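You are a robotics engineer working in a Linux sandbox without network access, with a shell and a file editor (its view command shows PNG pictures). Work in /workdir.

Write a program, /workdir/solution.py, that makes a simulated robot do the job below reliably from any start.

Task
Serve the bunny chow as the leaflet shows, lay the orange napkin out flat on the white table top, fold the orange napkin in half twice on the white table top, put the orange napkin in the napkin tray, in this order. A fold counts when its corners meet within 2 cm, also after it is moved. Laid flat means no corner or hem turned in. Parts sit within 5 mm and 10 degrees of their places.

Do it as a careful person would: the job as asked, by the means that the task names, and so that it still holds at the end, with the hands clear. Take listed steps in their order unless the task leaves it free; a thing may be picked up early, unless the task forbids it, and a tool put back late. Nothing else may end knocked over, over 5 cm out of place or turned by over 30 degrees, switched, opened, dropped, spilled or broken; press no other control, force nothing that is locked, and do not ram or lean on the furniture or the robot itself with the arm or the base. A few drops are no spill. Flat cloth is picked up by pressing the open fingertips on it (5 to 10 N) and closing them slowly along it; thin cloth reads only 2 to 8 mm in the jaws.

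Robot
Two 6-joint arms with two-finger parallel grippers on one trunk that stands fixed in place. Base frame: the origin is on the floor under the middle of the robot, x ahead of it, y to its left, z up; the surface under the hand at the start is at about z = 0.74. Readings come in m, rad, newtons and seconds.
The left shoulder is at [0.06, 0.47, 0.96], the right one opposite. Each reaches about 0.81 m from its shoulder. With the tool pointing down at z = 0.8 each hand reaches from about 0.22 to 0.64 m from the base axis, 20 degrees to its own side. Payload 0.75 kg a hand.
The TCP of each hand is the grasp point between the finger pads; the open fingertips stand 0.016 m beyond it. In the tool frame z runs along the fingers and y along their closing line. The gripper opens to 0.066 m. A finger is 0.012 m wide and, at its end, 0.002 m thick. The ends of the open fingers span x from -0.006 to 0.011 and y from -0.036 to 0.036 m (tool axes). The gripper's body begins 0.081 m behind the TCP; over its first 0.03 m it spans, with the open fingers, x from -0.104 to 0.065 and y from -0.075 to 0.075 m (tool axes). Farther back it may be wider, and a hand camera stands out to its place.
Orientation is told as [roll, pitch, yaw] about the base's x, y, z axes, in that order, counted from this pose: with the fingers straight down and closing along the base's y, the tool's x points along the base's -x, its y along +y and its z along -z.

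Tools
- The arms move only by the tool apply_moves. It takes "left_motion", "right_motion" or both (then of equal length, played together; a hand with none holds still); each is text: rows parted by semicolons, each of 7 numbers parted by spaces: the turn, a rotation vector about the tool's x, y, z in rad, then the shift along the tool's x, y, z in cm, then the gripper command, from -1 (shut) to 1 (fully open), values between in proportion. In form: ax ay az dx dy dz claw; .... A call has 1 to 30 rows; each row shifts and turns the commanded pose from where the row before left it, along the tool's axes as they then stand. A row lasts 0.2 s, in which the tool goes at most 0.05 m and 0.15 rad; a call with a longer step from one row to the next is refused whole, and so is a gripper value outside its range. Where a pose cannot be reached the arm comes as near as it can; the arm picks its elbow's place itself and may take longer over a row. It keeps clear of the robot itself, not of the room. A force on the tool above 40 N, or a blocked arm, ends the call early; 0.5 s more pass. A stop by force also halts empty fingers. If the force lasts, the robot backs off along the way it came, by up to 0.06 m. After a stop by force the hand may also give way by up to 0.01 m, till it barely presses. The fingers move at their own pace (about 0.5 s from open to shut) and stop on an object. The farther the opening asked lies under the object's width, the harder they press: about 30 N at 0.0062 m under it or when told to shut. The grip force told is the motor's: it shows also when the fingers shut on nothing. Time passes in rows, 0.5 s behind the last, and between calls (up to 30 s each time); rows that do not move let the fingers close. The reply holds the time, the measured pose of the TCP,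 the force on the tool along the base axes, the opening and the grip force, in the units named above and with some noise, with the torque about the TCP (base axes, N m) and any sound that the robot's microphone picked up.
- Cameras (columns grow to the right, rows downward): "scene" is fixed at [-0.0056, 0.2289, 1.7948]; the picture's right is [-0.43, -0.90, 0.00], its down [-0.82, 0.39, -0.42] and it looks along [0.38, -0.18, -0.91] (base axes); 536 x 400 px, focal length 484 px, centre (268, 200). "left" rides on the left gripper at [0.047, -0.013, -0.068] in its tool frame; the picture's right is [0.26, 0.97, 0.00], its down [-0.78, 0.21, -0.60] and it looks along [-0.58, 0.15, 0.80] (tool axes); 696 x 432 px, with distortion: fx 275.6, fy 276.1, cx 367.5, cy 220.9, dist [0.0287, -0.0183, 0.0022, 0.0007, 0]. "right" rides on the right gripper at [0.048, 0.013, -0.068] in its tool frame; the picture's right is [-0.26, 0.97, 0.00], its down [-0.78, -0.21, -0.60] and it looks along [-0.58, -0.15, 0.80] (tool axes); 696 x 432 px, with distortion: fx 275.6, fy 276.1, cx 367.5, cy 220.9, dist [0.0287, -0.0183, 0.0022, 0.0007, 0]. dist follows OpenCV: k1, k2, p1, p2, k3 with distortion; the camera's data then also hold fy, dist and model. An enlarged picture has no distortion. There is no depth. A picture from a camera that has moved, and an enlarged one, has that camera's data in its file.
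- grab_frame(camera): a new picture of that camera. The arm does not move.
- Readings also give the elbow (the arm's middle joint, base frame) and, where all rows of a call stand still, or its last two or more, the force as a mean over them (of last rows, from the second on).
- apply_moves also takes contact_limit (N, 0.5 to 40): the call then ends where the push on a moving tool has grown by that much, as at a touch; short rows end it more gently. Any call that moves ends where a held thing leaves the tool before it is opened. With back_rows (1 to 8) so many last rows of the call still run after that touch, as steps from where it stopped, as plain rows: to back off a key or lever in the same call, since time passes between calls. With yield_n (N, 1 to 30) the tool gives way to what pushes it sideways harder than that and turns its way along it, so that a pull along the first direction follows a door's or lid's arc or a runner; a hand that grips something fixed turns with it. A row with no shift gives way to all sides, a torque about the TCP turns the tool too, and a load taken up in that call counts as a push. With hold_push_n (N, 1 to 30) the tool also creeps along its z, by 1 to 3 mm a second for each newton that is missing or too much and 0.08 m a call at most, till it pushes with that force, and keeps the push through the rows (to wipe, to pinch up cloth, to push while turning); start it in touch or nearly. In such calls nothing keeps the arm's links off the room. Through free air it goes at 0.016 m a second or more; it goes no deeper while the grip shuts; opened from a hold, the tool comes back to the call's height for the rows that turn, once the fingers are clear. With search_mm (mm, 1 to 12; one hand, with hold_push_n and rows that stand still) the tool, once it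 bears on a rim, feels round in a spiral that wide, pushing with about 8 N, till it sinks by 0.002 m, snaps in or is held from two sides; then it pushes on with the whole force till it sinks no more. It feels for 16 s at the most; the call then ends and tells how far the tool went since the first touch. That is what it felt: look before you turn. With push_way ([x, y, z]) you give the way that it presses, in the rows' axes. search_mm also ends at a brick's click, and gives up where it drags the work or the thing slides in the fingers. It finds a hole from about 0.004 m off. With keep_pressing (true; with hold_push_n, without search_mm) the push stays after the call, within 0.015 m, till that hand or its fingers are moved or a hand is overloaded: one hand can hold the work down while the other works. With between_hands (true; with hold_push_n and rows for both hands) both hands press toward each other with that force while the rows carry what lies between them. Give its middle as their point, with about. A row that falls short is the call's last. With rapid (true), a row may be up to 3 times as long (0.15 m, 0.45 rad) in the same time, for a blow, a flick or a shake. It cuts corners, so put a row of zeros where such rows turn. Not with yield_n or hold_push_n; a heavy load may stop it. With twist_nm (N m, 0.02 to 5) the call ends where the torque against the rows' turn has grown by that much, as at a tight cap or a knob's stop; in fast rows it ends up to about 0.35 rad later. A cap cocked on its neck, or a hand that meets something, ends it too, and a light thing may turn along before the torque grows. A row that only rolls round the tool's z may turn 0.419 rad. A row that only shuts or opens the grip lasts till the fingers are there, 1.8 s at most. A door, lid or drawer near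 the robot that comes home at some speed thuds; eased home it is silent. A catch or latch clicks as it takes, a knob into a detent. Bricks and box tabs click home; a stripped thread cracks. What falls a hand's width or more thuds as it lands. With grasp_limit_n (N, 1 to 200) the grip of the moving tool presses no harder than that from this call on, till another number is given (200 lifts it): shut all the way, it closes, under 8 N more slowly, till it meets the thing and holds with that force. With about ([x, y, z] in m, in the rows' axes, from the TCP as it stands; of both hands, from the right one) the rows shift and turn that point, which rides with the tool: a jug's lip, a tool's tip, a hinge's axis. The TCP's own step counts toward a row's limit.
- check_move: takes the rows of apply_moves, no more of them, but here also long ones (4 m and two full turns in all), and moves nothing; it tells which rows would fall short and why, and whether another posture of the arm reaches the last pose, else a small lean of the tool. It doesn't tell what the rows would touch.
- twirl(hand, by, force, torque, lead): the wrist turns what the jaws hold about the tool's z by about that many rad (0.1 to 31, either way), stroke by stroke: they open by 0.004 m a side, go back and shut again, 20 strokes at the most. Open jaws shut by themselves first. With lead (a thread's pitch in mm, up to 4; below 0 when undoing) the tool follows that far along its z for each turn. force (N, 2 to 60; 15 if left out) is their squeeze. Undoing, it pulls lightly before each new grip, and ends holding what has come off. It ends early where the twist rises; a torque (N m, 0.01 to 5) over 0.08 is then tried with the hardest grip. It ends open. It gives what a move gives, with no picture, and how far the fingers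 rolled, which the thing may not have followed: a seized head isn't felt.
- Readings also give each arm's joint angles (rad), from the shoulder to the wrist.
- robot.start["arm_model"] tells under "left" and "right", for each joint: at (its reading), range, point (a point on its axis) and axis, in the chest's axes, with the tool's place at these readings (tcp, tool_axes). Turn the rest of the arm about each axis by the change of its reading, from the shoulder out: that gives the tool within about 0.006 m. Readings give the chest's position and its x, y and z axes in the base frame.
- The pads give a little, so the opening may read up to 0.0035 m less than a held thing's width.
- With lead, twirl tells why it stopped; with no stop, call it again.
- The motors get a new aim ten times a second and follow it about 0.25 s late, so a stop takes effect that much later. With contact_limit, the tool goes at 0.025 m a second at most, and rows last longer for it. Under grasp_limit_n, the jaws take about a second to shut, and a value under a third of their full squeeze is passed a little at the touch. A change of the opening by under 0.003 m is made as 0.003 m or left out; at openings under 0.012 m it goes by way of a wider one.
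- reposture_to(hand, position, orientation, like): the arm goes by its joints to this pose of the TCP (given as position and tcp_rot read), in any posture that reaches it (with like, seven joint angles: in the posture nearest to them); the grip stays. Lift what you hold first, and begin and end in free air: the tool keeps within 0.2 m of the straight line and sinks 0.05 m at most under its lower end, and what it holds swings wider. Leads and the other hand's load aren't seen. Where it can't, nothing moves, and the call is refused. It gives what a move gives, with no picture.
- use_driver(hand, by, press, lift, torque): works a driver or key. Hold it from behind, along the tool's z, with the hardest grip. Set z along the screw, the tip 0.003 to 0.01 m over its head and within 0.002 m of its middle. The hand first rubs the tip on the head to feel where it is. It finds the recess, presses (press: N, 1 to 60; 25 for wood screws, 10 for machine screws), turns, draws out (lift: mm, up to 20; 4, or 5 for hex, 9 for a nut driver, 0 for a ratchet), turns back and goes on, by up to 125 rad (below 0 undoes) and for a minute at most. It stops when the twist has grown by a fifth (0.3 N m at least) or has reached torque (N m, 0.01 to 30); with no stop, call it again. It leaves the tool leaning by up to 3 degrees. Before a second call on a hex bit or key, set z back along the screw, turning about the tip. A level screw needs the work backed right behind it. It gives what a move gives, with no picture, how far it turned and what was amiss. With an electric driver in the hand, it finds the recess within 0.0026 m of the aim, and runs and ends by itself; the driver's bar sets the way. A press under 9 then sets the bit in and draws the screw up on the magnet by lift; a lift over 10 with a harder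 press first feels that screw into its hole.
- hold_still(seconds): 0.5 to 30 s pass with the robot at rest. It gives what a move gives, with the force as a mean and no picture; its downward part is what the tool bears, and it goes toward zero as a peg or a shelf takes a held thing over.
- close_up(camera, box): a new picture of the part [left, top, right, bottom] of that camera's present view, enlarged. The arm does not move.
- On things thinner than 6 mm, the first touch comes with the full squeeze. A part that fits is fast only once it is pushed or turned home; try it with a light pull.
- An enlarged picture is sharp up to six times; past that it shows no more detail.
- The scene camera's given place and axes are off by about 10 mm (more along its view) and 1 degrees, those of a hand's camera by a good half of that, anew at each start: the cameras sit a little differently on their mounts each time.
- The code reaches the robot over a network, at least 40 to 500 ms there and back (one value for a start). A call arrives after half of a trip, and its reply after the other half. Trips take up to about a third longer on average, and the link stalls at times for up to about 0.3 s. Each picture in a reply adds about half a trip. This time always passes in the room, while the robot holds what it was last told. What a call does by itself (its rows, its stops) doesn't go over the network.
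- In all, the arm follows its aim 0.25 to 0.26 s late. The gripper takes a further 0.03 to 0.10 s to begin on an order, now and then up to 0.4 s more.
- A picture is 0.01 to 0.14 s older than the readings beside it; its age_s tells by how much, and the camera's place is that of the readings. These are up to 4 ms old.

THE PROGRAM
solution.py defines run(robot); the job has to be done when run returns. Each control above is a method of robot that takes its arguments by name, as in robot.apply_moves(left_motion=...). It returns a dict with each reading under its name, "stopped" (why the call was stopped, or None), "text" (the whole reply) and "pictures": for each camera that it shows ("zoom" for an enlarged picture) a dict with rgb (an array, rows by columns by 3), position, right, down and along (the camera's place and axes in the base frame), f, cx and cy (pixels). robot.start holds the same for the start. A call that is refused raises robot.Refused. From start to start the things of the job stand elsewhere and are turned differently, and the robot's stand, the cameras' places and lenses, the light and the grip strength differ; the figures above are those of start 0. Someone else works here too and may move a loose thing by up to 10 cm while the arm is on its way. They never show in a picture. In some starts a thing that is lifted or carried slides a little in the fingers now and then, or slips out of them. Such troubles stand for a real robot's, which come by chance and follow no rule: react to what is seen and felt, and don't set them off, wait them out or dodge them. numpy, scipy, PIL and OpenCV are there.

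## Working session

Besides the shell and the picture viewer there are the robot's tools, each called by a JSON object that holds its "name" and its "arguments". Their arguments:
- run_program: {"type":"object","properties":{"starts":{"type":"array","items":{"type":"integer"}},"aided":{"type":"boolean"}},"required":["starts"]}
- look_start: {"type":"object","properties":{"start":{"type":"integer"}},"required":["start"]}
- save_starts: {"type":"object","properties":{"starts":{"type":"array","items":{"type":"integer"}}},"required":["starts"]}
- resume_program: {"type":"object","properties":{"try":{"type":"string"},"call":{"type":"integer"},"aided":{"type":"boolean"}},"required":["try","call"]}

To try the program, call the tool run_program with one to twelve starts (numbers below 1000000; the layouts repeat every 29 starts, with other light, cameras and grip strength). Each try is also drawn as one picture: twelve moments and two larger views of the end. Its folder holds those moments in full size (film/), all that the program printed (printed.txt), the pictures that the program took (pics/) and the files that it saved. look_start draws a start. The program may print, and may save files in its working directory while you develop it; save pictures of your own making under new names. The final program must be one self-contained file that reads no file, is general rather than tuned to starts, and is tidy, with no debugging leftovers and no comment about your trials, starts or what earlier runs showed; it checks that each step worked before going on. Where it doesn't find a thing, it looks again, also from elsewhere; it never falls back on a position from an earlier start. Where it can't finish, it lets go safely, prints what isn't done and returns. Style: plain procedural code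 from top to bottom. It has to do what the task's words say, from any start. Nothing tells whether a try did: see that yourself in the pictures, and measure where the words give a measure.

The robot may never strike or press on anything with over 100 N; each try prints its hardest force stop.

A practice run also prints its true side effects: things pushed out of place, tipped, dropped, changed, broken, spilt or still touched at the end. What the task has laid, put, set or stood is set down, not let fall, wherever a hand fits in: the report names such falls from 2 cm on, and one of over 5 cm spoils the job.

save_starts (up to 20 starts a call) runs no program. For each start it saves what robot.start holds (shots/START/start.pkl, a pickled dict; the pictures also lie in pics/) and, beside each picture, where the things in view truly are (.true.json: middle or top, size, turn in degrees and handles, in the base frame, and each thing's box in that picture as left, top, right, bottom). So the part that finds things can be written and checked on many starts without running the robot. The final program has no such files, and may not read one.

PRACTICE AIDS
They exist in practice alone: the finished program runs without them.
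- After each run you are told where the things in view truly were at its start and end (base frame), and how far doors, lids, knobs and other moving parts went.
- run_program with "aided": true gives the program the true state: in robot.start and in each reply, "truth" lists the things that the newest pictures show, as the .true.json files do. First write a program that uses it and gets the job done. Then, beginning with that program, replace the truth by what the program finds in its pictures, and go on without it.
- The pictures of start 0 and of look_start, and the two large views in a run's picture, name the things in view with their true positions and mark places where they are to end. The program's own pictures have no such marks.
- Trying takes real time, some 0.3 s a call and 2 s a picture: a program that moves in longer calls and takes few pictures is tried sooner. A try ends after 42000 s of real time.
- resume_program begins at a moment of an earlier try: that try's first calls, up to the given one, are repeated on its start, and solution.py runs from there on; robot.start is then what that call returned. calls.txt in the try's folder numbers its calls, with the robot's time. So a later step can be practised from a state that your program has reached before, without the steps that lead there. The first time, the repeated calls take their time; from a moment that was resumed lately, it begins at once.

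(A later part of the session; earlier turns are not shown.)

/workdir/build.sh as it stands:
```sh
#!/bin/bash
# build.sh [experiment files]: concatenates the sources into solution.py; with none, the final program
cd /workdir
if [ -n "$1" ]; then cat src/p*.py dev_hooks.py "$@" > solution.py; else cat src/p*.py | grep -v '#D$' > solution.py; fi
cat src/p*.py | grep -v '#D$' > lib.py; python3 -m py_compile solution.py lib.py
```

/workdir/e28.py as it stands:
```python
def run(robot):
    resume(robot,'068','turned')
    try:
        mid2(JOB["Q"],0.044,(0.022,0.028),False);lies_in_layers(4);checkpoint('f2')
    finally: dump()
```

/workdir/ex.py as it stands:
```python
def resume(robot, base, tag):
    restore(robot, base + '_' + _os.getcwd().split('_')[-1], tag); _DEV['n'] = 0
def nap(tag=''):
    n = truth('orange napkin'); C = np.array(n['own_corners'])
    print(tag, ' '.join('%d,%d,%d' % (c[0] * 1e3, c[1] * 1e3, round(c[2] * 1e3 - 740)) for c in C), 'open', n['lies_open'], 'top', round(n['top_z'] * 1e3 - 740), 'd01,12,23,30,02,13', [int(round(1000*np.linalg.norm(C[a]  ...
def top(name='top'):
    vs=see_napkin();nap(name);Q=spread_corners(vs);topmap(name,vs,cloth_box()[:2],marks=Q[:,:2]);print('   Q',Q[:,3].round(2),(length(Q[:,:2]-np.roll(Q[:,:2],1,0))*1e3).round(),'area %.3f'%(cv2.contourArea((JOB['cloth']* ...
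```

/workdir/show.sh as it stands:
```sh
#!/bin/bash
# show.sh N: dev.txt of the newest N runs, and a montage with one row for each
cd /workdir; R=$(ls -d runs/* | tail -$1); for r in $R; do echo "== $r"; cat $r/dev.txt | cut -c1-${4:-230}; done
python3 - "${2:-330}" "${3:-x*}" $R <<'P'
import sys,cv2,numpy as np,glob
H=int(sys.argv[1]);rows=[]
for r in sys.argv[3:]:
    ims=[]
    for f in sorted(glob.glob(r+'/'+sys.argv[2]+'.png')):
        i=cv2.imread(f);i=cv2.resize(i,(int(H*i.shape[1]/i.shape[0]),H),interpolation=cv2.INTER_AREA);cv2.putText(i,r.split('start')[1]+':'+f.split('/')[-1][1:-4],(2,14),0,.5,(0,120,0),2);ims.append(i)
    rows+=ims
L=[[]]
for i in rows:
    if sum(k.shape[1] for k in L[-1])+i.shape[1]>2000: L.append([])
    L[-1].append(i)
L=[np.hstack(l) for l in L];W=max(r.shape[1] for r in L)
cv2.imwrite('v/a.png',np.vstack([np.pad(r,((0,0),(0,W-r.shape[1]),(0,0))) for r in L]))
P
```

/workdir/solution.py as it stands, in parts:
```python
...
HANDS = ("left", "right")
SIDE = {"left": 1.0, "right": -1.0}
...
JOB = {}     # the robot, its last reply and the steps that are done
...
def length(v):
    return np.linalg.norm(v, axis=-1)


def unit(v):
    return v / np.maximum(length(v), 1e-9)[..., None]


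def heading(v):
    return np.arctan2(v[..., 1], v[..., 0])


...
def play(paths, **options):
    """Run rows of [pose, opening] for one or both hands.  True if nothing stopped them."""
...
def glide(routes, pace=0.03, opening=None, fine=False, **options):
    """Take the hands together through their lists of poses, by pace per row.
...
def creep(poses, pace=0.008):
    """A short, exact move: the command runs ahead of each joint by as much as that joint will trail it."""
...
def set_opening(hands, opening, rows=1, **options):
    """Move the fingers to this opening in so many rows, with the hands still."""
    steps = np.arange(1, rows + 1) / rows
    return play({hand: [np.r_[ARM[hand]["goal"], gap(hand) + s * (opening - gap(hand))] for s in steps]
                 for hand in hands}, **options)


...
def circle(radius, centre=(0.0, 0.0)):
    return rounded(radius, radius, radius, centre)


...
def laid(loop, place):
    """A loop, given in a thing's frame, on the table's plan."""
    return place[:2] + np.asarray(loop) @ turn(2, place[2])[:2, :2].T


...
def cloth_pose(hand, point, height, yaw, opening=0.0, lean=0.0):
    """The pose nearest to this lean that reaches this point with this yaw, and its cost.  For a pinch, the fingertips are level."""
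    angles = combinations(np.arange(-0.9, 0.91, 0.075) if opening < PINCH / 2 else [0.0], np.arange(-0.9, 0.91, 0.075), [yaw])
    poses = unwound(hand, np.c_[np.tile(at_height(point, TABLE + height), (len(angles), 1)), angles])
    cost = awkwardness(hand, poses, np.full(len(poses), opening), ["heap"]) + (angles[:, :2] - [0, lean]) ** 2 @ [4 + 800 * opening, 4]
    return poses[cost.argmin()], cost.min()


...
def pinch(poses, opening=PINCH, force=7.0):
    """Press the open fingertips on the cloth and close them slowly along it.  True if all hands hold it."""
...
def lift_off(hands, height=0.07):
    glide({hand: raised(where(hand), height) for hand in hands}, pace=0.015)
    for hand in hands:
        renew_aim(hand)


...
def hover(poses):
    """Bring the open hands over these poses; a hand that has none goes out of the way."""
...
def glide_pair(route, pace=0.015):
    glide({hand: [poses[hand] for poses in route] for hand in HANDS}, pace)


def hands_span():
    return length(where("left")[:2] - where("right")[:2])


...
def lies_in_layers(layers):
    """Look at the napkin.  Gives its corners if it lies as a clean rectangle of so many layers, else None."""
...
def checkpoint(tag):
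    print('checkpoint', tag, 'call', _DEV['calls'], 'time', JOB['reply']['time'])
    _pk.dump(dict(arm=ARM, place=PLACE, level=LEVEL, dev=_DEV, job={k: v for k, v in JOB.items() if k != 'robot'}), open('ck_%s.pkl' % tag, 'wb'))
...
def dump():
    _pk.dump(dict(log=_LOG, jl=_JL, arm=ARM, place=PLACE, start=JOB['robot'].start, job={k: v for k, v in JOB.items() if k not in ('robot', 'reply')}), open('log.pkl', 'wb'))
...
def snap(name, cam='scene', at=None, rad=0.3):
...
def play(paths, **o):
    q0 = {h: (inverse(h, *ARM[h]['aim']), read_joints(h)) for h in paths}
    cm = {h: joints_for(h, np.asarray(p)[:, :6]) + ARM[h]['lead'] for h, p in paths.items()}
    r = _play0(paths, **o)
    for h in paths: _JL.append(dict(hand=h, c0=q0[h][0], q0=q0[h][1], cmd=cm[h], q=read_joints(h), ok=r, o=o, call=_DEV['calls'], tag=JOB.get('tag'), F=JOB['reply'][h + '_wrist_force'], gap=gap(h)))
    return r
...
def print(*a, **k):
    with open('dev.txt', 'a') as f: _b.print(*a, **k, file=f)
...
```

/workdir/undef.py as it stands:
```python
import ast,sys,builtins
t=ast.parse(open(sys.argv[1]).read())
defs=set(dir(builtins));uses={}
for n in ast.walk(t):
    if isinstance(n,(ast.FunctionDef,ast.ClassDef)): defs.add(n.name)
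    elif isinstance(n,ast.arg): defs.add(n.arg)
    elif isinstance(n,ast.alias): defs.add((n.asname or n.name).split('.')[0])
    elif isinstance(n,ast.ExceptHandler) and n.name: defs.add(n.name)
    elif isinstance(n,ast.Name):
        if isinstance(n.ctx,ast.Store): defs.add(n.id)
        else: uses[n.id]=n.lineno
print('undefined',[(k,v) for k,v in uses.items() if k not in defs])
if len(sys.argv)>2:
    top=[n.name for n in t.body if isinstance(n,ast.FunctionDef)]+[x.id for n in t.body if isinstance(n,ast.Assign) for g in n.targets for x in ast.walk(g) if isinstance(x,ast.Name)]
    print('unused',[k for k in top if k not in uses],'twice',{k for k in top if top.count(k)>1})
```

```bash
cd /workdir && ./show.sh 1 330
```

```text
== runs/073_start8
   place [0.4253 0.0068 0.0576] 0.14717029275087917 0.09517029275087917
{'left': array([0.4225, 0.0544, 0.74  , 0.    , 0.45  , 1.6284]), 'right': array([ 0.428 , -0.0407,  0.74  ,  0.    ,  0.45  , -1.5132])}
   touch [(array([ 1.7, -2.3,  5. ]), 9.8)] gap [0.0028]
   pinched L 569,-46,4 288,-59,9 284,-62,1 570,-46,1 open 0.45 top 25 d01,12,23,30,02,13 [281, 9, 286, 3, 285, 282]
   raised L 565,-33,4 286,-59,9 283,-62,1 566,-34,1 open 0.45 top 25 d01,12,23,30,02,13 [280, 9, 284, 3, 284, 281]
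   touch [(array([2.1, 2.3, 5.2]), 8.3)] gap [0.0037]
   pinched R 547,-53,3 315,-82,8 311,-84,1 550,-51,1 open 0.43 top 29 d01,12,23,30,02,13 [234, 8, 241, 4, 238, 237]
   80 526,-50,3 314,-64,10 310,-65,1 529,-48,1 open 0.38 top 71 d01,12,23,30,02,13 [213, 10, 220, 4, 217, 216]
   155 361,-47,5 325,-58,10 352,-52,1 357,-52,2 open 0.09 top 153 d01,12,23,30,02,13 [38, 29, 5, 7, 11, 34]
   95 355,-44,2 322,-60,1 349,-51,1 348,-53,2 open 0.16 top 103 d01,12,23,30,02,13 [37, 28, 2, 11, 9, 27]
   22 371,-38,1 355,-60,8 353,-60,1 363,-44,1 open 0.24 top 31 d01,12,23,30,02,13 [28, 7, 19, 10, 28, 19]
   dropped 377,-34,1 362,-57,8 360,-57,1 368,-39,1 open 0.25 top 28 d01,12,23,30,02,13 [28, 7, 20, 10, 29, 20]
L4 share 0.238 [0.   0.78 0.91 0.61] [-11.  -6.  -3.  -3.] 377,-34,1 362,-57,8 360,-57,1 368,-39,1 open 0.25 top 28 d01,12,23,30,02,13 [28, 7, 20, 10, 29, 20]
checkpoint f2 call 500 time 821.9
```

View /workdir/v/a.png

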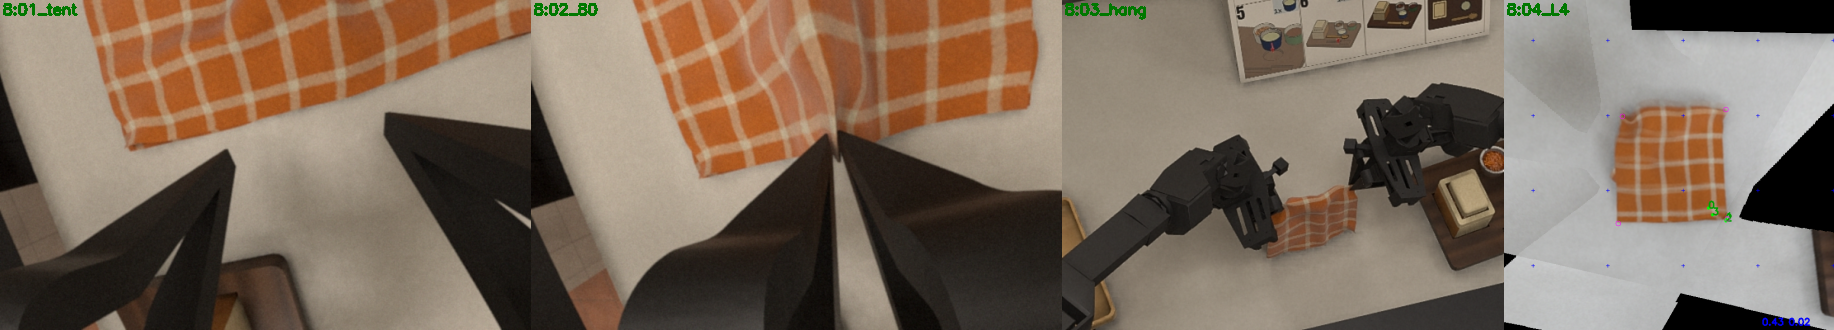

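```bash
cd /workdir && sed -i 's/mid2(JOB\[.Q.\],0.046,(0.02,0.032),True)/mid2(JOB["Q"],0.044,(0.022,0.028),False)/' e28.py && ./build.sh ex.py e27.py e28.py && python3 undef.py solution.py
```

```text
undefined []
```

{"name": "resume_program", "arguments": {"try": "068_start8", "call": 457, "aided": true}}

```text
start 8: the program ran to its end; ended at 802 s after 31 calls; force stops 0; side effects: none; picture: runs/074_start8/film.png
truly, at the start (base frame, m): serving board middle [0.293, -0.067, 0.748], turned -87.0 degrees; curry-filled loaf middle [0.48, -0.174, 0.77], turned 85.0 degrees; bread plug middle [0.311, -0.301, 0.752], turned -95.0 degrees; sambal spoon middle [0.503, -0.043, 0.746], turned 108.0 degrees; carrot sambal dish middle [0.516, -0.353, 0.756], turned -104.0 degrees; chutney dish middle [0.562, -0.154, 0.756], turned 70.0 degrees; raita dish middle [0.31, -0.38, 0.756], turned 47.0 degrees; orange napkin middle [0.455, 0.181, 0.76], its own corners [[0.439, 0.205, 0.74], [0.402, 0.144, 0.758], [0.46, 0.046, 0.741], [0.534, 0.232, 0.742]], 27% lying open; white table top top [0.506, 0.04, 0.74], turned -90.0 degrees; tray top [0.357, 0.433, 0.745], turned -79.0 degrees; leaflet middle [0.707, -0.158, 0.873], turned -91.0 degrees; napkin tray middle [0.357, 0.433, 0.754], turned -79.0 degrees
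truly, at the end (base frame, m): serving board middle [0.326, -0.286, 0.748], turned -83.0 degrees; curry-filled loaf middle [0.319, -0.223, 0.779], turned -83.0 degrees; bread plug middle [0.32, -0.224, 0.812], turned 97.0 degrees; sambal spoon middle [0.274, -0.334, 0.755], turned -83.0 degrees; carrot sambal dish middle [0.377, -0.291, 0.765], turned -159.0 degrees; chutney dish middle [0.385, -0.354, 0.765], turned -2.0 degrees; raita dish middle [0.327, -0.33, 0.765], turned 113.0 degrees; orange napkin middle [0.424, 0.029, 0.75], its own corners [[0.388, -0.072, 0.741], [0.358, -0.062, 0.748], [0.323, -0.014, 0.741], [0.461, 0.041, 0.741]], 31% lying open; white table top top [0.506, 0.04, 0.74], turned -90.0 degrees; tray top [0.357, 0.433, 0.745], turned -79.0 degrees; leaflet middle [0.707, -0.158, 0.873], turned -91.0 degrees
```

```bash
cd /workdir && ./show.sh 1 330
```

```text
== runs/074_start8
   place [0.4254 0.0039 0.0576] 0.14717029275087917 0.09717029275087917
{'left': array([0.4226, 0.0524, 0.74  , 0.    , 0.45  , 1.6284]), 'right': array([ 0.4282, -0.0447,  0.74  ,  0.    ,  0.45  , -1.5132])}
   touch [(array([ 2.5, -3.7,  4.8]), 8.8), (array([1.9, 2.7, 5.3]), 9.8)] gap [0.0028, 0.0037]
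   pinched 558,-54,3 300,-66,6 290,-65,1 563,-54,1 open 0.44 top 21 d01,12,23,30,02,13 [258, 11, 273, 5, 268, 263]
   80 529,-64,3 305,-67,8 291,-62,1 539,-53,2 open 0.41 top 70 d01,12,23,30,02,13 [224, 16, 248, 15, 238, 234]
   155 368,-76,10 332,-72,7 318,-39,1 440,53,2 open 0.16 top 152 d01,12,23,30,02,13 [36, 36, 153, 148, 63, 165]
   95 395,-74,1 336,-75,9 309,-42,1 440,53,3 open 0.23 top 101 d01,12,23,30,02,13 [60, 43, 162, 135, 92, 165]
   22 387,-72,1 353,-57,8 324,-11,1 457,41,1 open 0.29 top 38 d01,12,23,30,02,13 [38, 55, 143, 133, 88, 143]
   dropped 388,-72,1 358,-62,8 323,-14,1 461,41,1 open 0.31 top 36 d01,12,23,30,02,13 [32, 60, 149, 135, 87, 146]
L4 share 0.296 [0.   0.48 0.7  0.7 ] [-15.   1.   8.  15.] 388,-72,1 358,-62,8 323,-14,1 461,41,1 open 0.31 top 36 d01,12,23,30,02,13 [32, 60, 149, 135, 87, 146]
checkpoint f2 call 488 time 802.0
```

View /workdir/v/a.png

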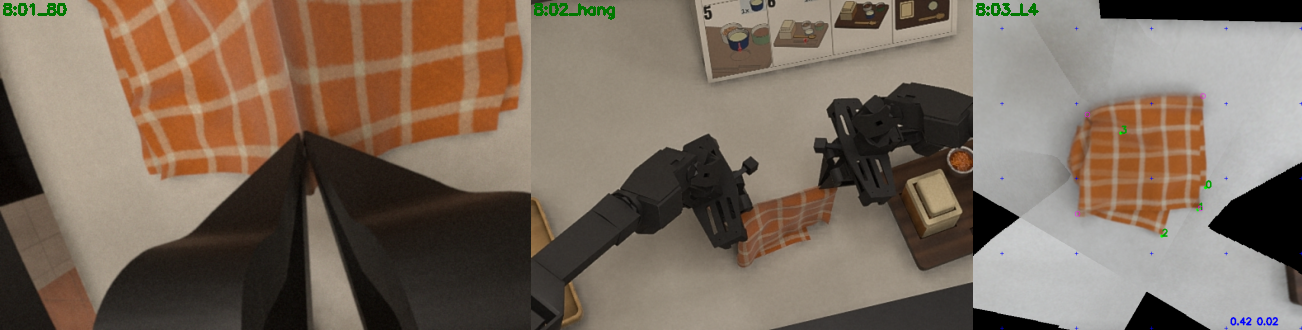

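```bash
cd /workdir && cat > e27.py <<'E'
def RUN(): return int(_os.getcwd().split('/')[-1][:3])
def mid2(Q,opening,insets,force=9.0,twice=0,lean=0.35,taut=True):
    fw=unit((Q[[0,3]]-Q[[1,2]])[:,:2].sum(0));mid=Q[:,:2].mean(0);width=(length(Q[1,:2]-Q[2,:2])+length(Q[0,:2]-Q[3,:2]))/2
    place=np.r_[mid,heading(fw)];span=width-sum(insets);place[:2]=laid([0,(insets[1]-insets[0])/2],place)
    print('VARIANT',opening,insets,force,twice,lean)
    def PP(a,h,o=0.0): return {k:cloth_pose(k,laid([a,SIDE[k]*span/2],place),h,place[2]+SIDE[k]*np.pi/2,o,lean)[0] for k in HANDS}
    P=PP(0,0,opening)
    hover(P)
    pinch(P,opening,force);nap('   pinched')
    if twice:
        set_opening(HANDS,0.014);glide(PP(0,0.012,opening),pace=.01);nap('   let')
        pinch(P,twice,force);nap('   pinched')
    glide_pair([PP(0,0.07)]);C=nap('   70');snap('70','right')
    if max(length(C[0]-C[3]),length(C[1]-C[2]))>0.02: return False
    if taut:
        s0=hands_span()
        for span in np.arange(span+.004,span+.03,.004):
            creep(PP(0,0.07))
            if span-hands_span()>0.004: break
        print('   span',s0,span,hands_span());span=hands_span()-0.001
    glide_pair([PP(0,0.15),PP(-0.08,0.155)]);nap('   155');snap('hang','scene',np.r_[place[:2],.8],.25)
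    glide_pair([PP(a,h) for a,h in((-0.06,0.13),(-0.02,0.095),(0.03,0.05),(0.065,0.022))]);nap('   22')
    rows=[{h:np.r_[p,o] for h,p in PP(a,0.022).items()} for a,o in zip(np.linspace(.068,.09,4),(0,.044,.044,.044))]
    play({h:[r[h] for r in rows] for h in HANDS});set_opening(HANDS,.044);lift_off(HANDS);nap('   dropped')
    JOB['cloth']=place[:2]+circle(.1);lies_in_layers(4);checkpoint('f2')
E
cat > e28.py <<'E'
def run(robot):
    resume(robot,'068','turned')
    try:
        mid2(JOB["Q"],*{75:(0.062,(0.022,0.026),9.0),76:(0.044,(0.022,0.026),17.0),77:(0.044,(0.022,0.026),9.0,0.044)}[RUN()])
    finally: dump()
E
./build.sh ex.py e27.py e28.py && python3 undef.py solution.py
```

```text
undefined []
```

{"name": "resume_program", "arguments": {"try": "068_start8", "call": 457, "aided": true}}

```text
start 8: the program ran to its end; ended at 810 s after 32 calls; force stops 0; side effects: none; picture: runs/075_start8/film.png
truly, at the start (base frame, m): serving board middle [0.293, -0.067, 0.748], turned -87.0 degrees; curry-filled loaf middle [0.48, -0.174, 0.77], turned 85.0 degrees; bread plug middle [0.311, -0.301, 0.752], turned -95.0 degrees; sambal spoon middle [0.503, -0.043, 0.746], turned 108.0 degrees; carrot sambal dish middle [0.516, -0.353, 0.756], turned -104.0 degrees; chutney dish middle [0.562, -0.154, 0.756], turned 70.0 degrees; raita dish middle [0.31, -0.38, 0.756], turned 47.0 degrees; orange napkin middle [0.455, 0.181, 0.76], its own corners [[0.439, 0.205, 0.74], [0.402, 0.144, 0.758], [0.46, 0.046, 0.741], [0.534, 0.232, 0.742]], 27% lying open; white table top top [0.506, 0.04, 0.74], turned -90.0 degrees; tray top [0.357, 0.433, 0.745], turned -79.0 degrees; leaflet middle [0.707, -0.158, 0.873], turned -91.0 degrees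; napkin tray middle [0.357, 0.433, 0.754], turned -79.0 degrees
truly, at the end (base frame, m): serving board middle [0.326, -0.286, 0.748], turned -83.0 degrees; curry-filled loaf middle [0.319, -0.223, 0.779], turned -83.0 degrees; bread plug middle [0.32, -0.224, 0.812], turned 97.0 degrees; sambal spoon middle [0.274, -0.334, 0.755], turned -83.0 degrees; carrot sambal dish middle [0.377, -0.291, 0.765], turned -159.0 degrees; chutney dish middle [0.385, -0.354, 0.765], turned -2.0 degrees; raita dish middle [0.327, -0.33, 0.765], turned 113.0 degrees; orange napkin middle [0.439, 0.005, 0.745], its own corners [[0.385, -0.064, 0.741], [0.377, -0.071, 0.752], [0.374, -0.072, 0.741], [0.359, -0.052, 0.741]], 26% lying open; white table top top [0.506, 0.04, 0.74], turned -90.0 degrees; tray top [0.357, 0.433, 0.745], turned -79.0 degrees; leaflet middle [0.707, -0.158, 0.873], turned -91.0 degrees
```

{"name": "resume_program", "arguments": {"try": "068_start8", "call": 457, "aided": true}}

```text
start 8: the program ran to its end; ended at 775 s after 19 calls; force stops 0; side effects: bc napkin is still touched; picture: runs/076_start8/film.png
truly, at the start (base frame, m): serving board middle [0.293, -0.067, 0.748], turned -87.0 degrees; curry-filled loaf middle [0.48, -0.174, 0.77], turned 85.0 degrees; bread plug middle [0.311, -0.301, 0.752], turned -95.0 degrees; sambal spoon middle [0.503, -0.043, 0.746], turned 108.0 degrees; carrot sambal dish middle [0.516, -0.353, 0.756], turned -104.0 degrees; chutney dish middle [0.562, -0.154, 0.756], turned 70.0 degrees; raita dish middle [0.31, -0.38, 0.756], turned 47.0 degrees; orange napkin middle [0.455, 0.181, 0.76], its own corners [[0.439, 0.205, 0.74], [0.402, 0.144, 0.758], [0.46, 0.046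, 0.741], [0.534, 0.232, 0.742]], 27% lying open; white table top top [0.506, 0.04, 0.74], turned -90.0 degrees; tray top [0.357, 0.433, 0.745], turned -79.0 degrees; leaflet middle [0.707, -0.158, 0.873], turned -91.0 degrees; napkin tray middle [0.357, 0.433, 0.754], turned -79.0 degrees
truly, at the end (base frame, m): serving board middle [0.326, -0.286, 0.748], turned -83.0 degrees; curry-filled loaf middle [0.319, -0.223, 0.779], turned -83.0 degrees; bread plug middle [0.32, -0.224, 0.812], turned 97.0 degrees; sambal spoon middle [0.274, -0.334, 0.755], turned -83.0 degrees; carrot sambal dish middle [0.377, -0.291, 0.765], turned -159.0 degrees; chutney dish middle [0.385, -0.354, 0.765], turned -2.0 degrees; raita dish middle [0.327, -0.33, 0.765], turned 113.0 degrees; orange napkin middle [0.42, -0.008, 0.755], its own corners [[0.523, -0.079, 0.744], [0.319, -0.088, 0.752], [0.315, -0.091, 0.741], [0.542, -0.069, 0.743]], 40% lying open; white table top top [0.506, 0.04, 0.74], turned -90.0 degrees; leaflet middle [0.707, -0.158, 0.873], turned -91.0 degrees; napkin tray middle [0.357, 0.433, 0.754], turned -79.0 degrees
```

{"name": "resume_program", "arguments": {"try": "068_start8", "call": 457, "aided": true}}

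```text
start 8: the program ran to its end; ended at 797 s after 27 calls; force stops 0; side effects: bc napkin is still touched; picture: runs/077_start8/film.png
truly, at the start (base frame, m): serving board middle [0.293, -0.067, 0.748], turned -87.0 degrees; curry-filled loaf middle [0.48, -0.174, 0.77], turned 85.0 degrees; bread plug middle [0.311, -0.301, 0.752], turned -95.0 degrees; sambal spoon middle [0.503, -0.043, 0.746], turned 108.0 degrees; carrot sambal dish middle [0.516, -0.353, 0.756], turned -104.0 degrees; chutney dish middle [0.562, -0.154, 0.756], turned 70.0 degrees; raita dish middle [0.31, -0.38, 0.756], turned 47.0 degrees; orange napkin middle [0.455, 0.181, 0.76], its own corners [[0.439, 0.205, 0.74], [0.402, 0.144, 0.758], [0.46, 0.046, 0.741], [0.534, 0.232, 0.742]], 27% lying open; white table top top [0.506, 0.04, 0.74], turned -90.0 degrees; tray top [0.357, 0.433, 0.745], turned -79.0 degrees; leaflet middle [0.707, -0.158, 0.873], turned -91.0 degrees; napkin tray middle [0.357, 0.433, 0.754], turned -79.0 degrees
truly, at the end (base frame, m): serving board middle [0.326, -0.286, 0.748], turned -83.0 degrees; curry-filled loaf middle [0.319, -0.223, 0.779], turned -83.0 degrees; bread plug middle [0.32, -0.224, 0.812], turned 97.0 degrees; sambal spoon middle [0.274, -0.334, 0.755], turned -83.0 degrees; carrot sambal dish middle [0.377, -0.291, 0.765], turned -159.0 degrees; chutney dish middle [0.385, -0.354, 0.765], turned -2.0 degrees; raita dish middle [0.327, -0.33, 0.765], turned 113.0 degrees; orange napkin middle [0.415, -0.001, 0.753], its own corners [[0.522, -0.077, 0.742], [0.303, -0.076, 0.75], [0.301, -0.078, 0.741], [0.538, -0.06, 0.743]], 42% lying open; white table top top [0.506, 0.04, 0.74], turned -90.0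 degrees; leaflet middle [0.707, -0.158, 0.873], turned -91.0 degrees; napkin tray middle [0.357, 0.433, 0.754], turned -79.0 degrees
```

```bash
cd /workdir && ./show.sh 3 300 | sed 's/d01,12,23,30,02,13//'
```

```text
== runs/075_start8
VARIANT 0.062 (0.022, 0.026) 9.0 0 0.35
   touch [(array([ 1.6, -2.7,  4.4]), 9.2), (array([1.5, 1. , 4.9]), 8.8)] gap [0.0034, 0.0034]
   pinched 546,-63,3 319,-78,9 314,-79,1 552,-59,1 open 0.4 top 33  [228, 9, 239, 7, 233, 234]
   70 514,-61,4 321,-75,10 317,-77,1 526,-52,2 open 0.36 top 74  [194, 10, 210, 15, 198, 206]
   span 0.10082887838670596 0.10717029275087918 0.10121257241126486
   155 362,-69,22 327,-74,22 351,-74,19 354,-56,5 open 0.07 top 166  [35, 24, 23, 23, 12, 37]
   22 382,-66,1 369,-71,14 368,-73,1 356,-54,1 open 0.22 top 41  [19, 13, 22, 29, 16, 25]
   dropped 385,-64,1 377,-71,12 374,-72,1 359,-52,1 open 0.26 top 25  [15, 11, 25, 29, 14, 28]
L4 share 0.247 [0.49 0.   0.49 0.49] [-5. -5. -3. -2.] 385,-64,1 377,-71,12 374,-72,1 359,-52,1 open 0.26 top 25  [15, 11, 25, 29, 14, 28]
checkpoint f2 call 489 time 809.6
== runs/076_start8
VARIANT 0.044 (0.022, 0.026) 17.0 0 0.35
   touch [(array([ 4. , -5.4,  4.2]), 16.1), (array([3.2, 2.9, 4.6]), 17.6)] gap [0.0037, 0.0043]
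   pinched 547,-69,3 322,-86,10 319,-89,1 551,-67,1 open 0.41 top 22  [226, 10, 233, 5, 229, 230]
   70 523,-79,4 319,-88,12 315,-91,1 542,-69,3 open 0.4 top 65  [204, 12, 228, 21, 208, 224]
== runs/077_start8
VARIANT 0.044 (0.022, 0.026) 9.0 0.044 0.35
   touch [(array([ 1.1, -2.1,  4.4]), 8.4), (array([2. , 2.1, 4.9]), 9.2)] gap [0.0031, 0.0047]
   pinched 539,-71,3 304,-76,10 299,-78,1 557,-59,3 open 0.43 top 20  [235, 10, 259, 22, 240, 254]
   let 545,-72,4 296,-76,10 292,-78,1 561,-60,2 open 0.46 top 17  [249, 10, 270, 20, 253, 266]
   touch [(array([ 0.4, -0.5,  4.6]), 8.2), (array([-0.4,  2.2,  5. ]), 10.4)] gap [0.0025, 0.009]
   pinched 543,-78,4 303,-75,10 300,-77,1 558,-68,2 open 0.43 top 22  [240, 10, 258, 18, 243, 255]
   70 522,-77,2 303,-76,10 301,-78,1 538,-60,3 open 0.42 top 61  [219, 9, 238, 23, 221, 236]
```

View /workdir/v/a.png

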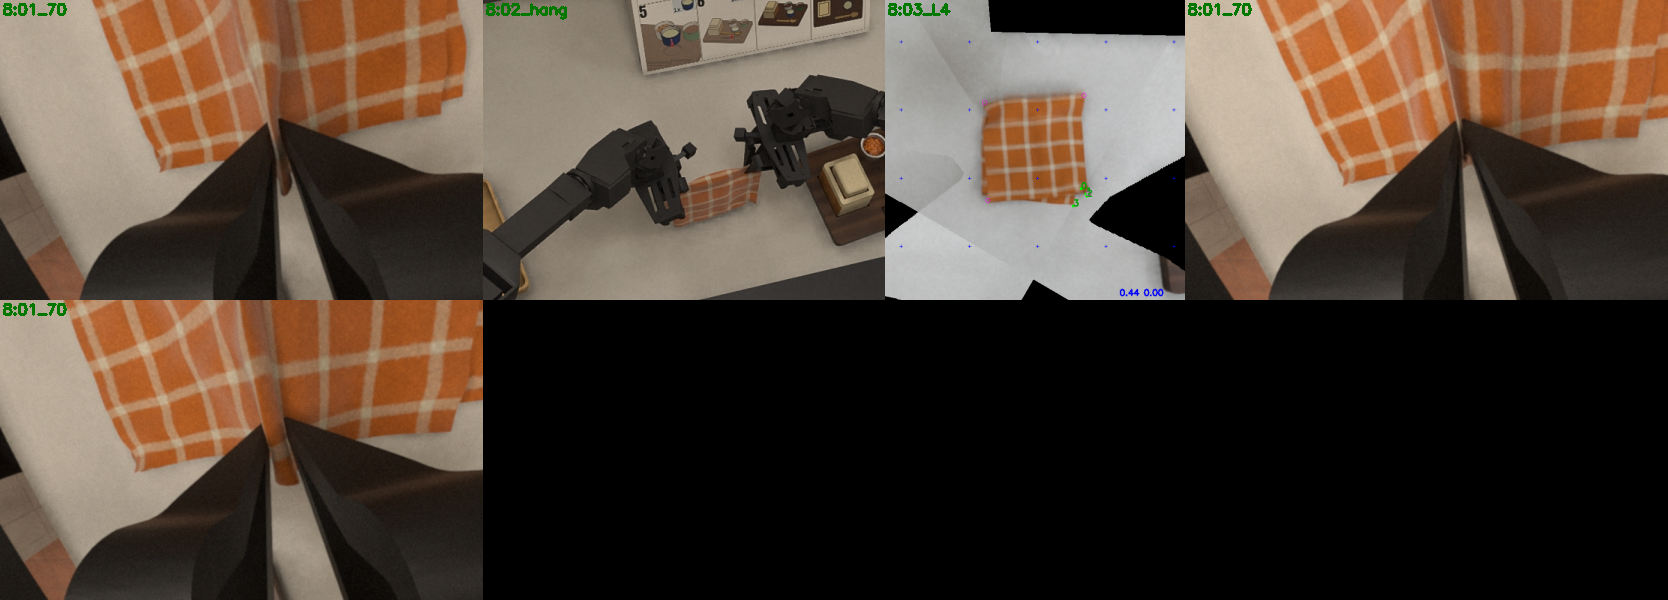

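```bash
cd /workdir && wc -l src/*.py *.py && cat build.sh && cat src/p1_arms.py
```

```text
   285 src/p1_arms.py
   460 src/p2_sight.py
   165 src/p3_survey.py
   125 src/p4_room.py
   443 src/p5_serve.py
    72 src/p6_board.py
   272 src/p7_napkin.py
   182 src/p8_fold.py
    73 src/p9_run.py
    70 cal.py
    87 dev_hooks.py
    57 dv.py
     8 e1.py
    24 e10.py
    13 e11.py
    29 e12.py
    14 e13.py
     9 e14.py
     7 e15.py
     7 e16.py
    38 e17.py
    35 e18.py
    52 e19.py
    17 e2.py
    30 e20.py
    21 e21.py
     7 e22.py
     6 e23.py
    16 e24.py
     7 e25.py
    21 e26.py
    25 e27.py
     5 e28.py
    16 e3.py
    19 e4.py
    18 e5.py
    16 e6.py
    15 e7.py
    18 e8.py
    15 e9.py
     7 ex.py
   124 ex_cloth.py
     6 lay.py
  2030 lib.py
    22 lv.py
    15 mont.py
    11 mt.py
    20 off.py
  2201 solution.py
    14 t1.py
    22 t10.py
    11 t11.py
    22 t12.py
    13 t13.py
    15 t14.py
    49 t15.py
     6 t16.py
    15 t17.py
    22 t18.py
    15 t19.py
    14 t2.py
    10 t20.py
    11 t21.py
    16 t22.py
     9 t23.py
    18 t24.py
     7 t25.py
    17 t26.py
    17 t27.py
    16 t28.py
    18 t3.py
    22 t4.py
    34 t4b.py
    10 t5.py
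    48 t6.py
    19 t7.py
    25 t8.py
    19 t9.py
    15 undef.py
    62 xl.py
  7846 total
#!/bin/bash
# build.sh [experiment files]: concatenates the sources into solution.py; with none, the final program
cd /workdir
if [ -n "$1" ]; then cat src/p*.py dev_hooks.py "$@" > solution.py; else cat src/p*.py | grep -v '#D$' > solution.py; fi
cat src/p*.py | grep -v '#D$' > lib.py; python3 -m py_compile solution.py lib.py
"""Serve the bunny chow, spread the napkin, fold it twice and put it in its tray.

Lengths are in metres, angles in radians.  A pose of a hand is
[x, y, z, roll, pitch, yaw], with x, y, z the point between its fingertips.
"""
import cv2
import numpy as np
from scipy import ndimage
from scipy.optimize import least_squares
from scipy.spatial.transform import Rotation

HANDS = ("left", "right")
SIDE = {"left": 1.0, "right": -1.0}
TABLE = 0.74
OPENING = 0.066
TIP = np.array([0.0035, 0.0, 0.016])
DOWN = np.diag([-1.0, 1.0, -1.0])
FLANGE = np.array([[0.0, 0.0, 1.0], [0.0, 1.0, 0.0], [-1.0, 0.0, 0.0]])
UPPER_ARM, ELBOW_BEND, FOREARM, WRIST = np.hypot(0.3, 0.06), np.arctan2(0.06, 0.3), 0.3, 0.2
JOINT_LOW = np.array([-2.9, -1.7, 0.2, -2.0, 0.22, -2.9])
JOINT_HIGH = np.array([2.9, 1.15, 2.95, 2.0, 2.1, 2.9])
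# A first guess of how far each joint trails its command when it runs backward and forward.
TRAIL = np.array([[-0.002, -0.015, -0.008, -0.002, -0.005, -0.002], [0.002, 0.0, 0.0, 0.002, 0.0, 0.002]])

JOB = {}     # the robot, its last reply and the steps that are done
ARM = {}     # for each hand: its calibration and what it was last told
PLACE = {}   # for each thing: [x, y, yaw], as last seen
LEVEL = {}   # for each thing that is not on the table top itself: the height of its underside


# ---------------------------------------------------------------- geometry

def turn(axis, angle):
    """Rotation matrices about the x (0), y (1) or z (2) axis."""
    angle = np.asarray(angle, float)
    i, j = (axis + 1) % 3, (axis + 2) % 3
    m = np.zeros(angle.shape + (3, 3))
    m[..., axis, axis] = 1.0
    m[..., i, i] = m[..., j, j] = np.cos(angle)
    m[..., j, i] = np.sin(angle)
    m[..., i, j] = -np.sin(angle)
    return m


def spin(vector):
    return Rotation.from_rotvec(vector).as_matrix()


def spin_of(matrix):
    return Rotation.from_matrix(matrix).as_rotvec()


def wrap(angle, period=2 * np.pi):
    return (angle + period / 2) % period - period / 2


def length(v):
    return np.linalg.norm(v, axis=-1)


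def unit(v):
    return v / np.maximum(length(v), 1e-9)[..., None]


def heading(v):
    return np.arctan2(v[..., 1], v[..., 0])


def way(angle):
    return np.stack([np.cos(angle), np.sin(angle)], -1)


def at_height(xy, z):
    xy = np.asarray(xy, float)[..., :2]
    return np.concatenate([xy, np.broadcast_to(z, xy.shape[:-1])[..., None]], -1)


def attitude(pose):
    """The tool's axes (as columns) at these poses."""
    return turn(2, pose[..., 5]) @ turn(1, pose[..., 4]) @ turn(0, pose[..., 3]) @ DOWN


def make_pose(hand, point, axes):
    """The pose with this point and these axes, its yaw on the turn the wrist can take."""
    pose = np.r_[point, Rotation.from_matrix(axes @ DOWN).as_euler("xyz")]
    outward = bearing(hand, point)
    pose[5] = outward + wrap(pose[5] - outward)
    return pose


def raised(pose, by):
    return pose + np.array([0, 0, by, 0, 0, 0])


def other(hand):
    return "right" if hand == "left" else "left"


# ---------------------------------------------------------------- arms

def bearing(hand, point):
    return heading(np.asarray(point)[..., :2] - ARM[hand]["shoulder"][:2])


def forward(hand, q):
    """TCP and tool axes for these joint angles."""
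    waist = turn(2, q[..., 0])
    upper = waist @ turn(1, q[..., 1] + ELBOW_BEND)
    fore = waist @ turn(1, q[..., 1] + q[..., 2] - np.pi / 2)
    axes = fore @ turn(0, q[..., 3]) @ turn(1, q[..., 4]) @ turn(0, q[..., 5]) @ FLANGE
    tcp = UPPER_ARM * upper[..., 2] + FOREARM * fore[..., 0] + WRIST * axes[..., 2]
    return ARM[hand]["shoulder"] + tcp, axes


def inverse(hand, tcp, axes, longest=UPPER_ARM + FOREARM - 1e-4):
    """Joint angles, elbow up; a pose beyond reach gives the arm stretched towards it."""
    w = tcp - WRIST * axes[..., 2] - ARM[hand]["shoulder"]
    span = np.minimum(length(w), longest)
    rise = np.arctan2(length(w[..., :2]), w[..., 2])
    upper = rise - np.arccos((UPPER_ARM ** 2 + span ** 2 - FOREARM ** 2) / (2 * UPPER_ARM * span))
    fore = np.arctan2(UPPER_ARM * np.cos(upper) - span * np.cos(rise),
                      span * np.sin(rise) - UPPER_ARM * np.sin(upper))
    m = np.swapaxes(turn(2, heading(w)) @ turn(1, fore), -1, -2) @ axes @ FLANGE.T
    return np.stack([heading(w), upper - ELBOW_BEND, fore - upper + ELBOW_BEND + np.pi / 2,
                     np.arctan2(m[..., 1, 0], -m[..., 2, 0]), np.arccos(np.clip(m[..., 0, 0], -1, 1)),
                     np.arctan2(m[..., 0, 1], m[..., 0, 2])], -1)


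def joints_for(hand, pose):
    """The joint readings at which the fingertips truly are at this pose."""
    fault, axes = ARM[hand]["fault"], attitude(pose)
    return inverse(hand, pose[..., :3] - axes @ TIP - fault[6:9], axes, 0.602) - fault[:6]


def true_tool(hand, q, fault):
    """True TCP and axes at these readings.  A fault holds the six joint offsets,
    the shift of the arm's foot, and the shift and turn of the hand's camera."""
    tcp, axes = forward(hand, q + fault[:6])
    return tcp + fault[6:9], axes


def reachable(hand, pose):
    q = joints_for(hand, pose)
    bend = q[..., 2] + ARM[hand]["fault"][2]
    return ((q > JOINT_LOW) & (q < JOINT_HIGH)).all(-1) & (bend > 0.46)


def read_tool(hand, reply):
    angles = np.r_[0.0, 0.0, 0.0, reply[hand + "_tcp_rot"]]
    return np.array(reply[hand + "_position"], float), attitude(angles)


def read_joints(hand):
    return inverse(hand, *read_tool(hand, JOB["reply"]))


def where(hand):
    """The pose at which the fingertips are now."""
    tcp, axes = true_tool(hand, read_joints(hand), ARM[hand]["fault"])
    return make_pose(hand, tcp + axes @ TIP, axes)


def gap(hand):
    return JOB["reply"][hand + "_finger_gap"]


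def begin(robot):
    for state in (JOB, ARM, PLACE, LEVEL):
        state.clear()
    JOB.update(robot=robot, reply=robot.start, done=[])
    for hand in HANDS:
        tcp, axes = read_tool(hand, robot.start)
        picture = robot.start["pictures"][hand]
        shoulder = np.add(robot.start["chest position"], robot.start["arm_model"][hand]["point"][1])
        ARM[hand] = dict(shoulder=shoulder, fault=np.zeros(15), lead=np.zeros(6), trail=TRAIL.copy(), aim=(tcp, axes),
                         opening=gap(hand), white=None, drifted=True,
                         mount=(axes.T @ (picture["position"] - tcp), axes.T @ camera_axes(picture)))
        ARM[hand]["goal"] = where(hand)


def learn_trail(hand, commands, before):
    """Note how far the joints that ran in this move trail their commands."""
    q = read_joints(hand)
    last_step = commands[-1] - commands[max(len(commands) - 4, 0)]
    for trail, sign in zip(ARM[hand]["trail"], (-1, 1)):
        ran = (sign * (q - before) > 0.008) & (sign * last_step > 0.003)
        trail += 0.35 * np.clip(commands[-1] - q - trail, -0.015, 0.015) * ran


def play(paths, **options):
    """Run rows of [pose, opening] for one or both hands.  True if nothing stopped them."""
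    count = max(len(path) for path in paths.values())
    for first in range(0, count, 30):
        motions, commands = {}, {}
        for hand, path in paths.items():
            arm = ARM[hand]
            part = np.asarray(path)[np.minimum(np.arange(first, min(first + 30, count)), len(path) - 1)]
            commands[hand] = np.vstack([inverse(hand, *arm["aim"]), joints_for(hand, part[:, :6]) + arm["lead"]])
            aims = [arm["aim"], *zip(*forward(hand, commands[hand][1:]))]
            rows = [np.r_[spin_of(a.T @ b), a.T @ (q - p) * 100, np.clip(2 * opening / OPENING - 1, -1, 1)]
                    for (p, a), (q, b), opening in zip(aims, aims[1:], part[:, 6])]
            motions[hand + "_motion"] = ";".join(" ".join("%.5f" % v for v in row) for row in rows)
            arm.update(aim=aims[-1], goal=part[-1, :6], opening=part[-1, 6])
        before = {hand: read_joints(hand) for hand in paths}
        reply = JOB["reply"] = JOB["robot"].apply_moves(**motions, **options)
        for hand in paths:
            if reply["stopped"] or "hold_push_n" in options or any(key.startswith(hand + " hand") for key in reply):
                ARM[hand].update(aim=read_tool(hand, reply), goal=where(hand), lead=np.zeros(6), drifted=True)
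            else:
                learn_trail(hand, commands[hand], before[hand])
        if reply["stopped"]:
            return False
    return True


def line(start, end, count, opening):
    """Rows from one pose to another that set off and arrive gently."""
    s = np.arange(1, count + 1) / count
    s = 0.5 * s + 0.25 * (1 - np.cos(np.pi * s))
    return np.c_[start + s[:, None] * (end - start), np.full(count, opening)]


def glide(routes, pace=0.03, opening=None, fine=False, **options):
    """Take the hands together through their lists of poses, by pace per row.
    A fine move keeps the lead that was learnt against the joints' friction."""
    routes = {hand: np.vstack([ARM[hand]["goal"], route]) for hand, route in routes.items()}
    paths = {hand: [] for hand in routes}
    for leg in range(max(len(route) for route in routes.values()) - 1):
        ends = {hand: route[np.minimum([leg, leg + 1], len(route) - 1)] for hand, route in routes.items()}
        count = max(max(length(b[:3] - a[:3]) / pace, length(b[3:] - a[3:]) / min(0.1, 5 * pace))
                    for a, b in ends.values())
        for hand, (a, b) in ends.items():
            width = ARM[hand]["opening"] if opening is None else opening
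            paths[hand].extend(line(a, b, int(count) + 1, width))
    if not fine:
        for hand in routes:
            ARM[hand]["lead"] = np.zeros(6)
    return play(paths, **options)


def creep(poses, pace=0.008):
    """A short, exact move: the command runs ahead of each joint by as much as that joint will trail it."""
    for hand, pose in poses.items():
        arm, q = ARM[hand], read_joints(hand)
        to_go, lag = joints_for(hand, pose) - q, inverse(hand, *arm["aim"]) - q
        back, forth = 0.7 * arm["trail"] + 0.3 * arm["trail"].mean(0)
        lead = np.where(to_go > 0.0015, np.maximum(lag, forth), np.where(to_go < -0.0015, np.minimum(lag, back), lag))
        arm["lead"] = np.clip(lead, -0.06, 0.06)
    return glide(poses, pace, fine=True)


def trim(hands, within, tries=3):
    """Correct these hands sideways, at the height they have got to."""
    for _ in range(tries):
        misses = {hand: where(hand) - ARM[hand]["goal"] for hand in hands}
        astray = {hand: raised(ARM[hand]["goal"], miss[2]) for hand, miss in misses.items()
                  if length(miss[:2]) > within or length(wrap(miss[3:])) > 0.02}
        if not astray:
            return
        creep(astray)


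def renew_aim(hand):
    """After a touch the commanded pose is known only roughly: set it anew, in free air."""
    arm = ARM[hand]
    if arm["drifted"]:
        tcp, axes = arm["aim"]
        try:
            JOB["reply"] = JOB["robot"].reposture_to(
                hand=hand, position=tcp.tolist(), like=JOB["reply"][hand + "_joint angles"],
                orientation=Rotation.from_matrix(axes @ DOWN).as_euler("xyz").tolist())
            arm["drifted"] = False
        except JOB["robot"].Refused:
            pass


def set_opening(hands, opening, rows=1, **options):
    """Move the fingers to this opening in so many rows, with the hands still."""
    steps = np.arange(1, rows + 1) / rows
    return play({hand: [np.r_[ARM[hand]["goal"], gap(hand) + s * (opening - gap(hand))] for s in steps]
                 for hand in hands}, **options)


def rest_pose(hand):
    return np.array([0.3, 0.46 * SIDE[hand], 1.0, 0.0, 0.0, 0.0])
```

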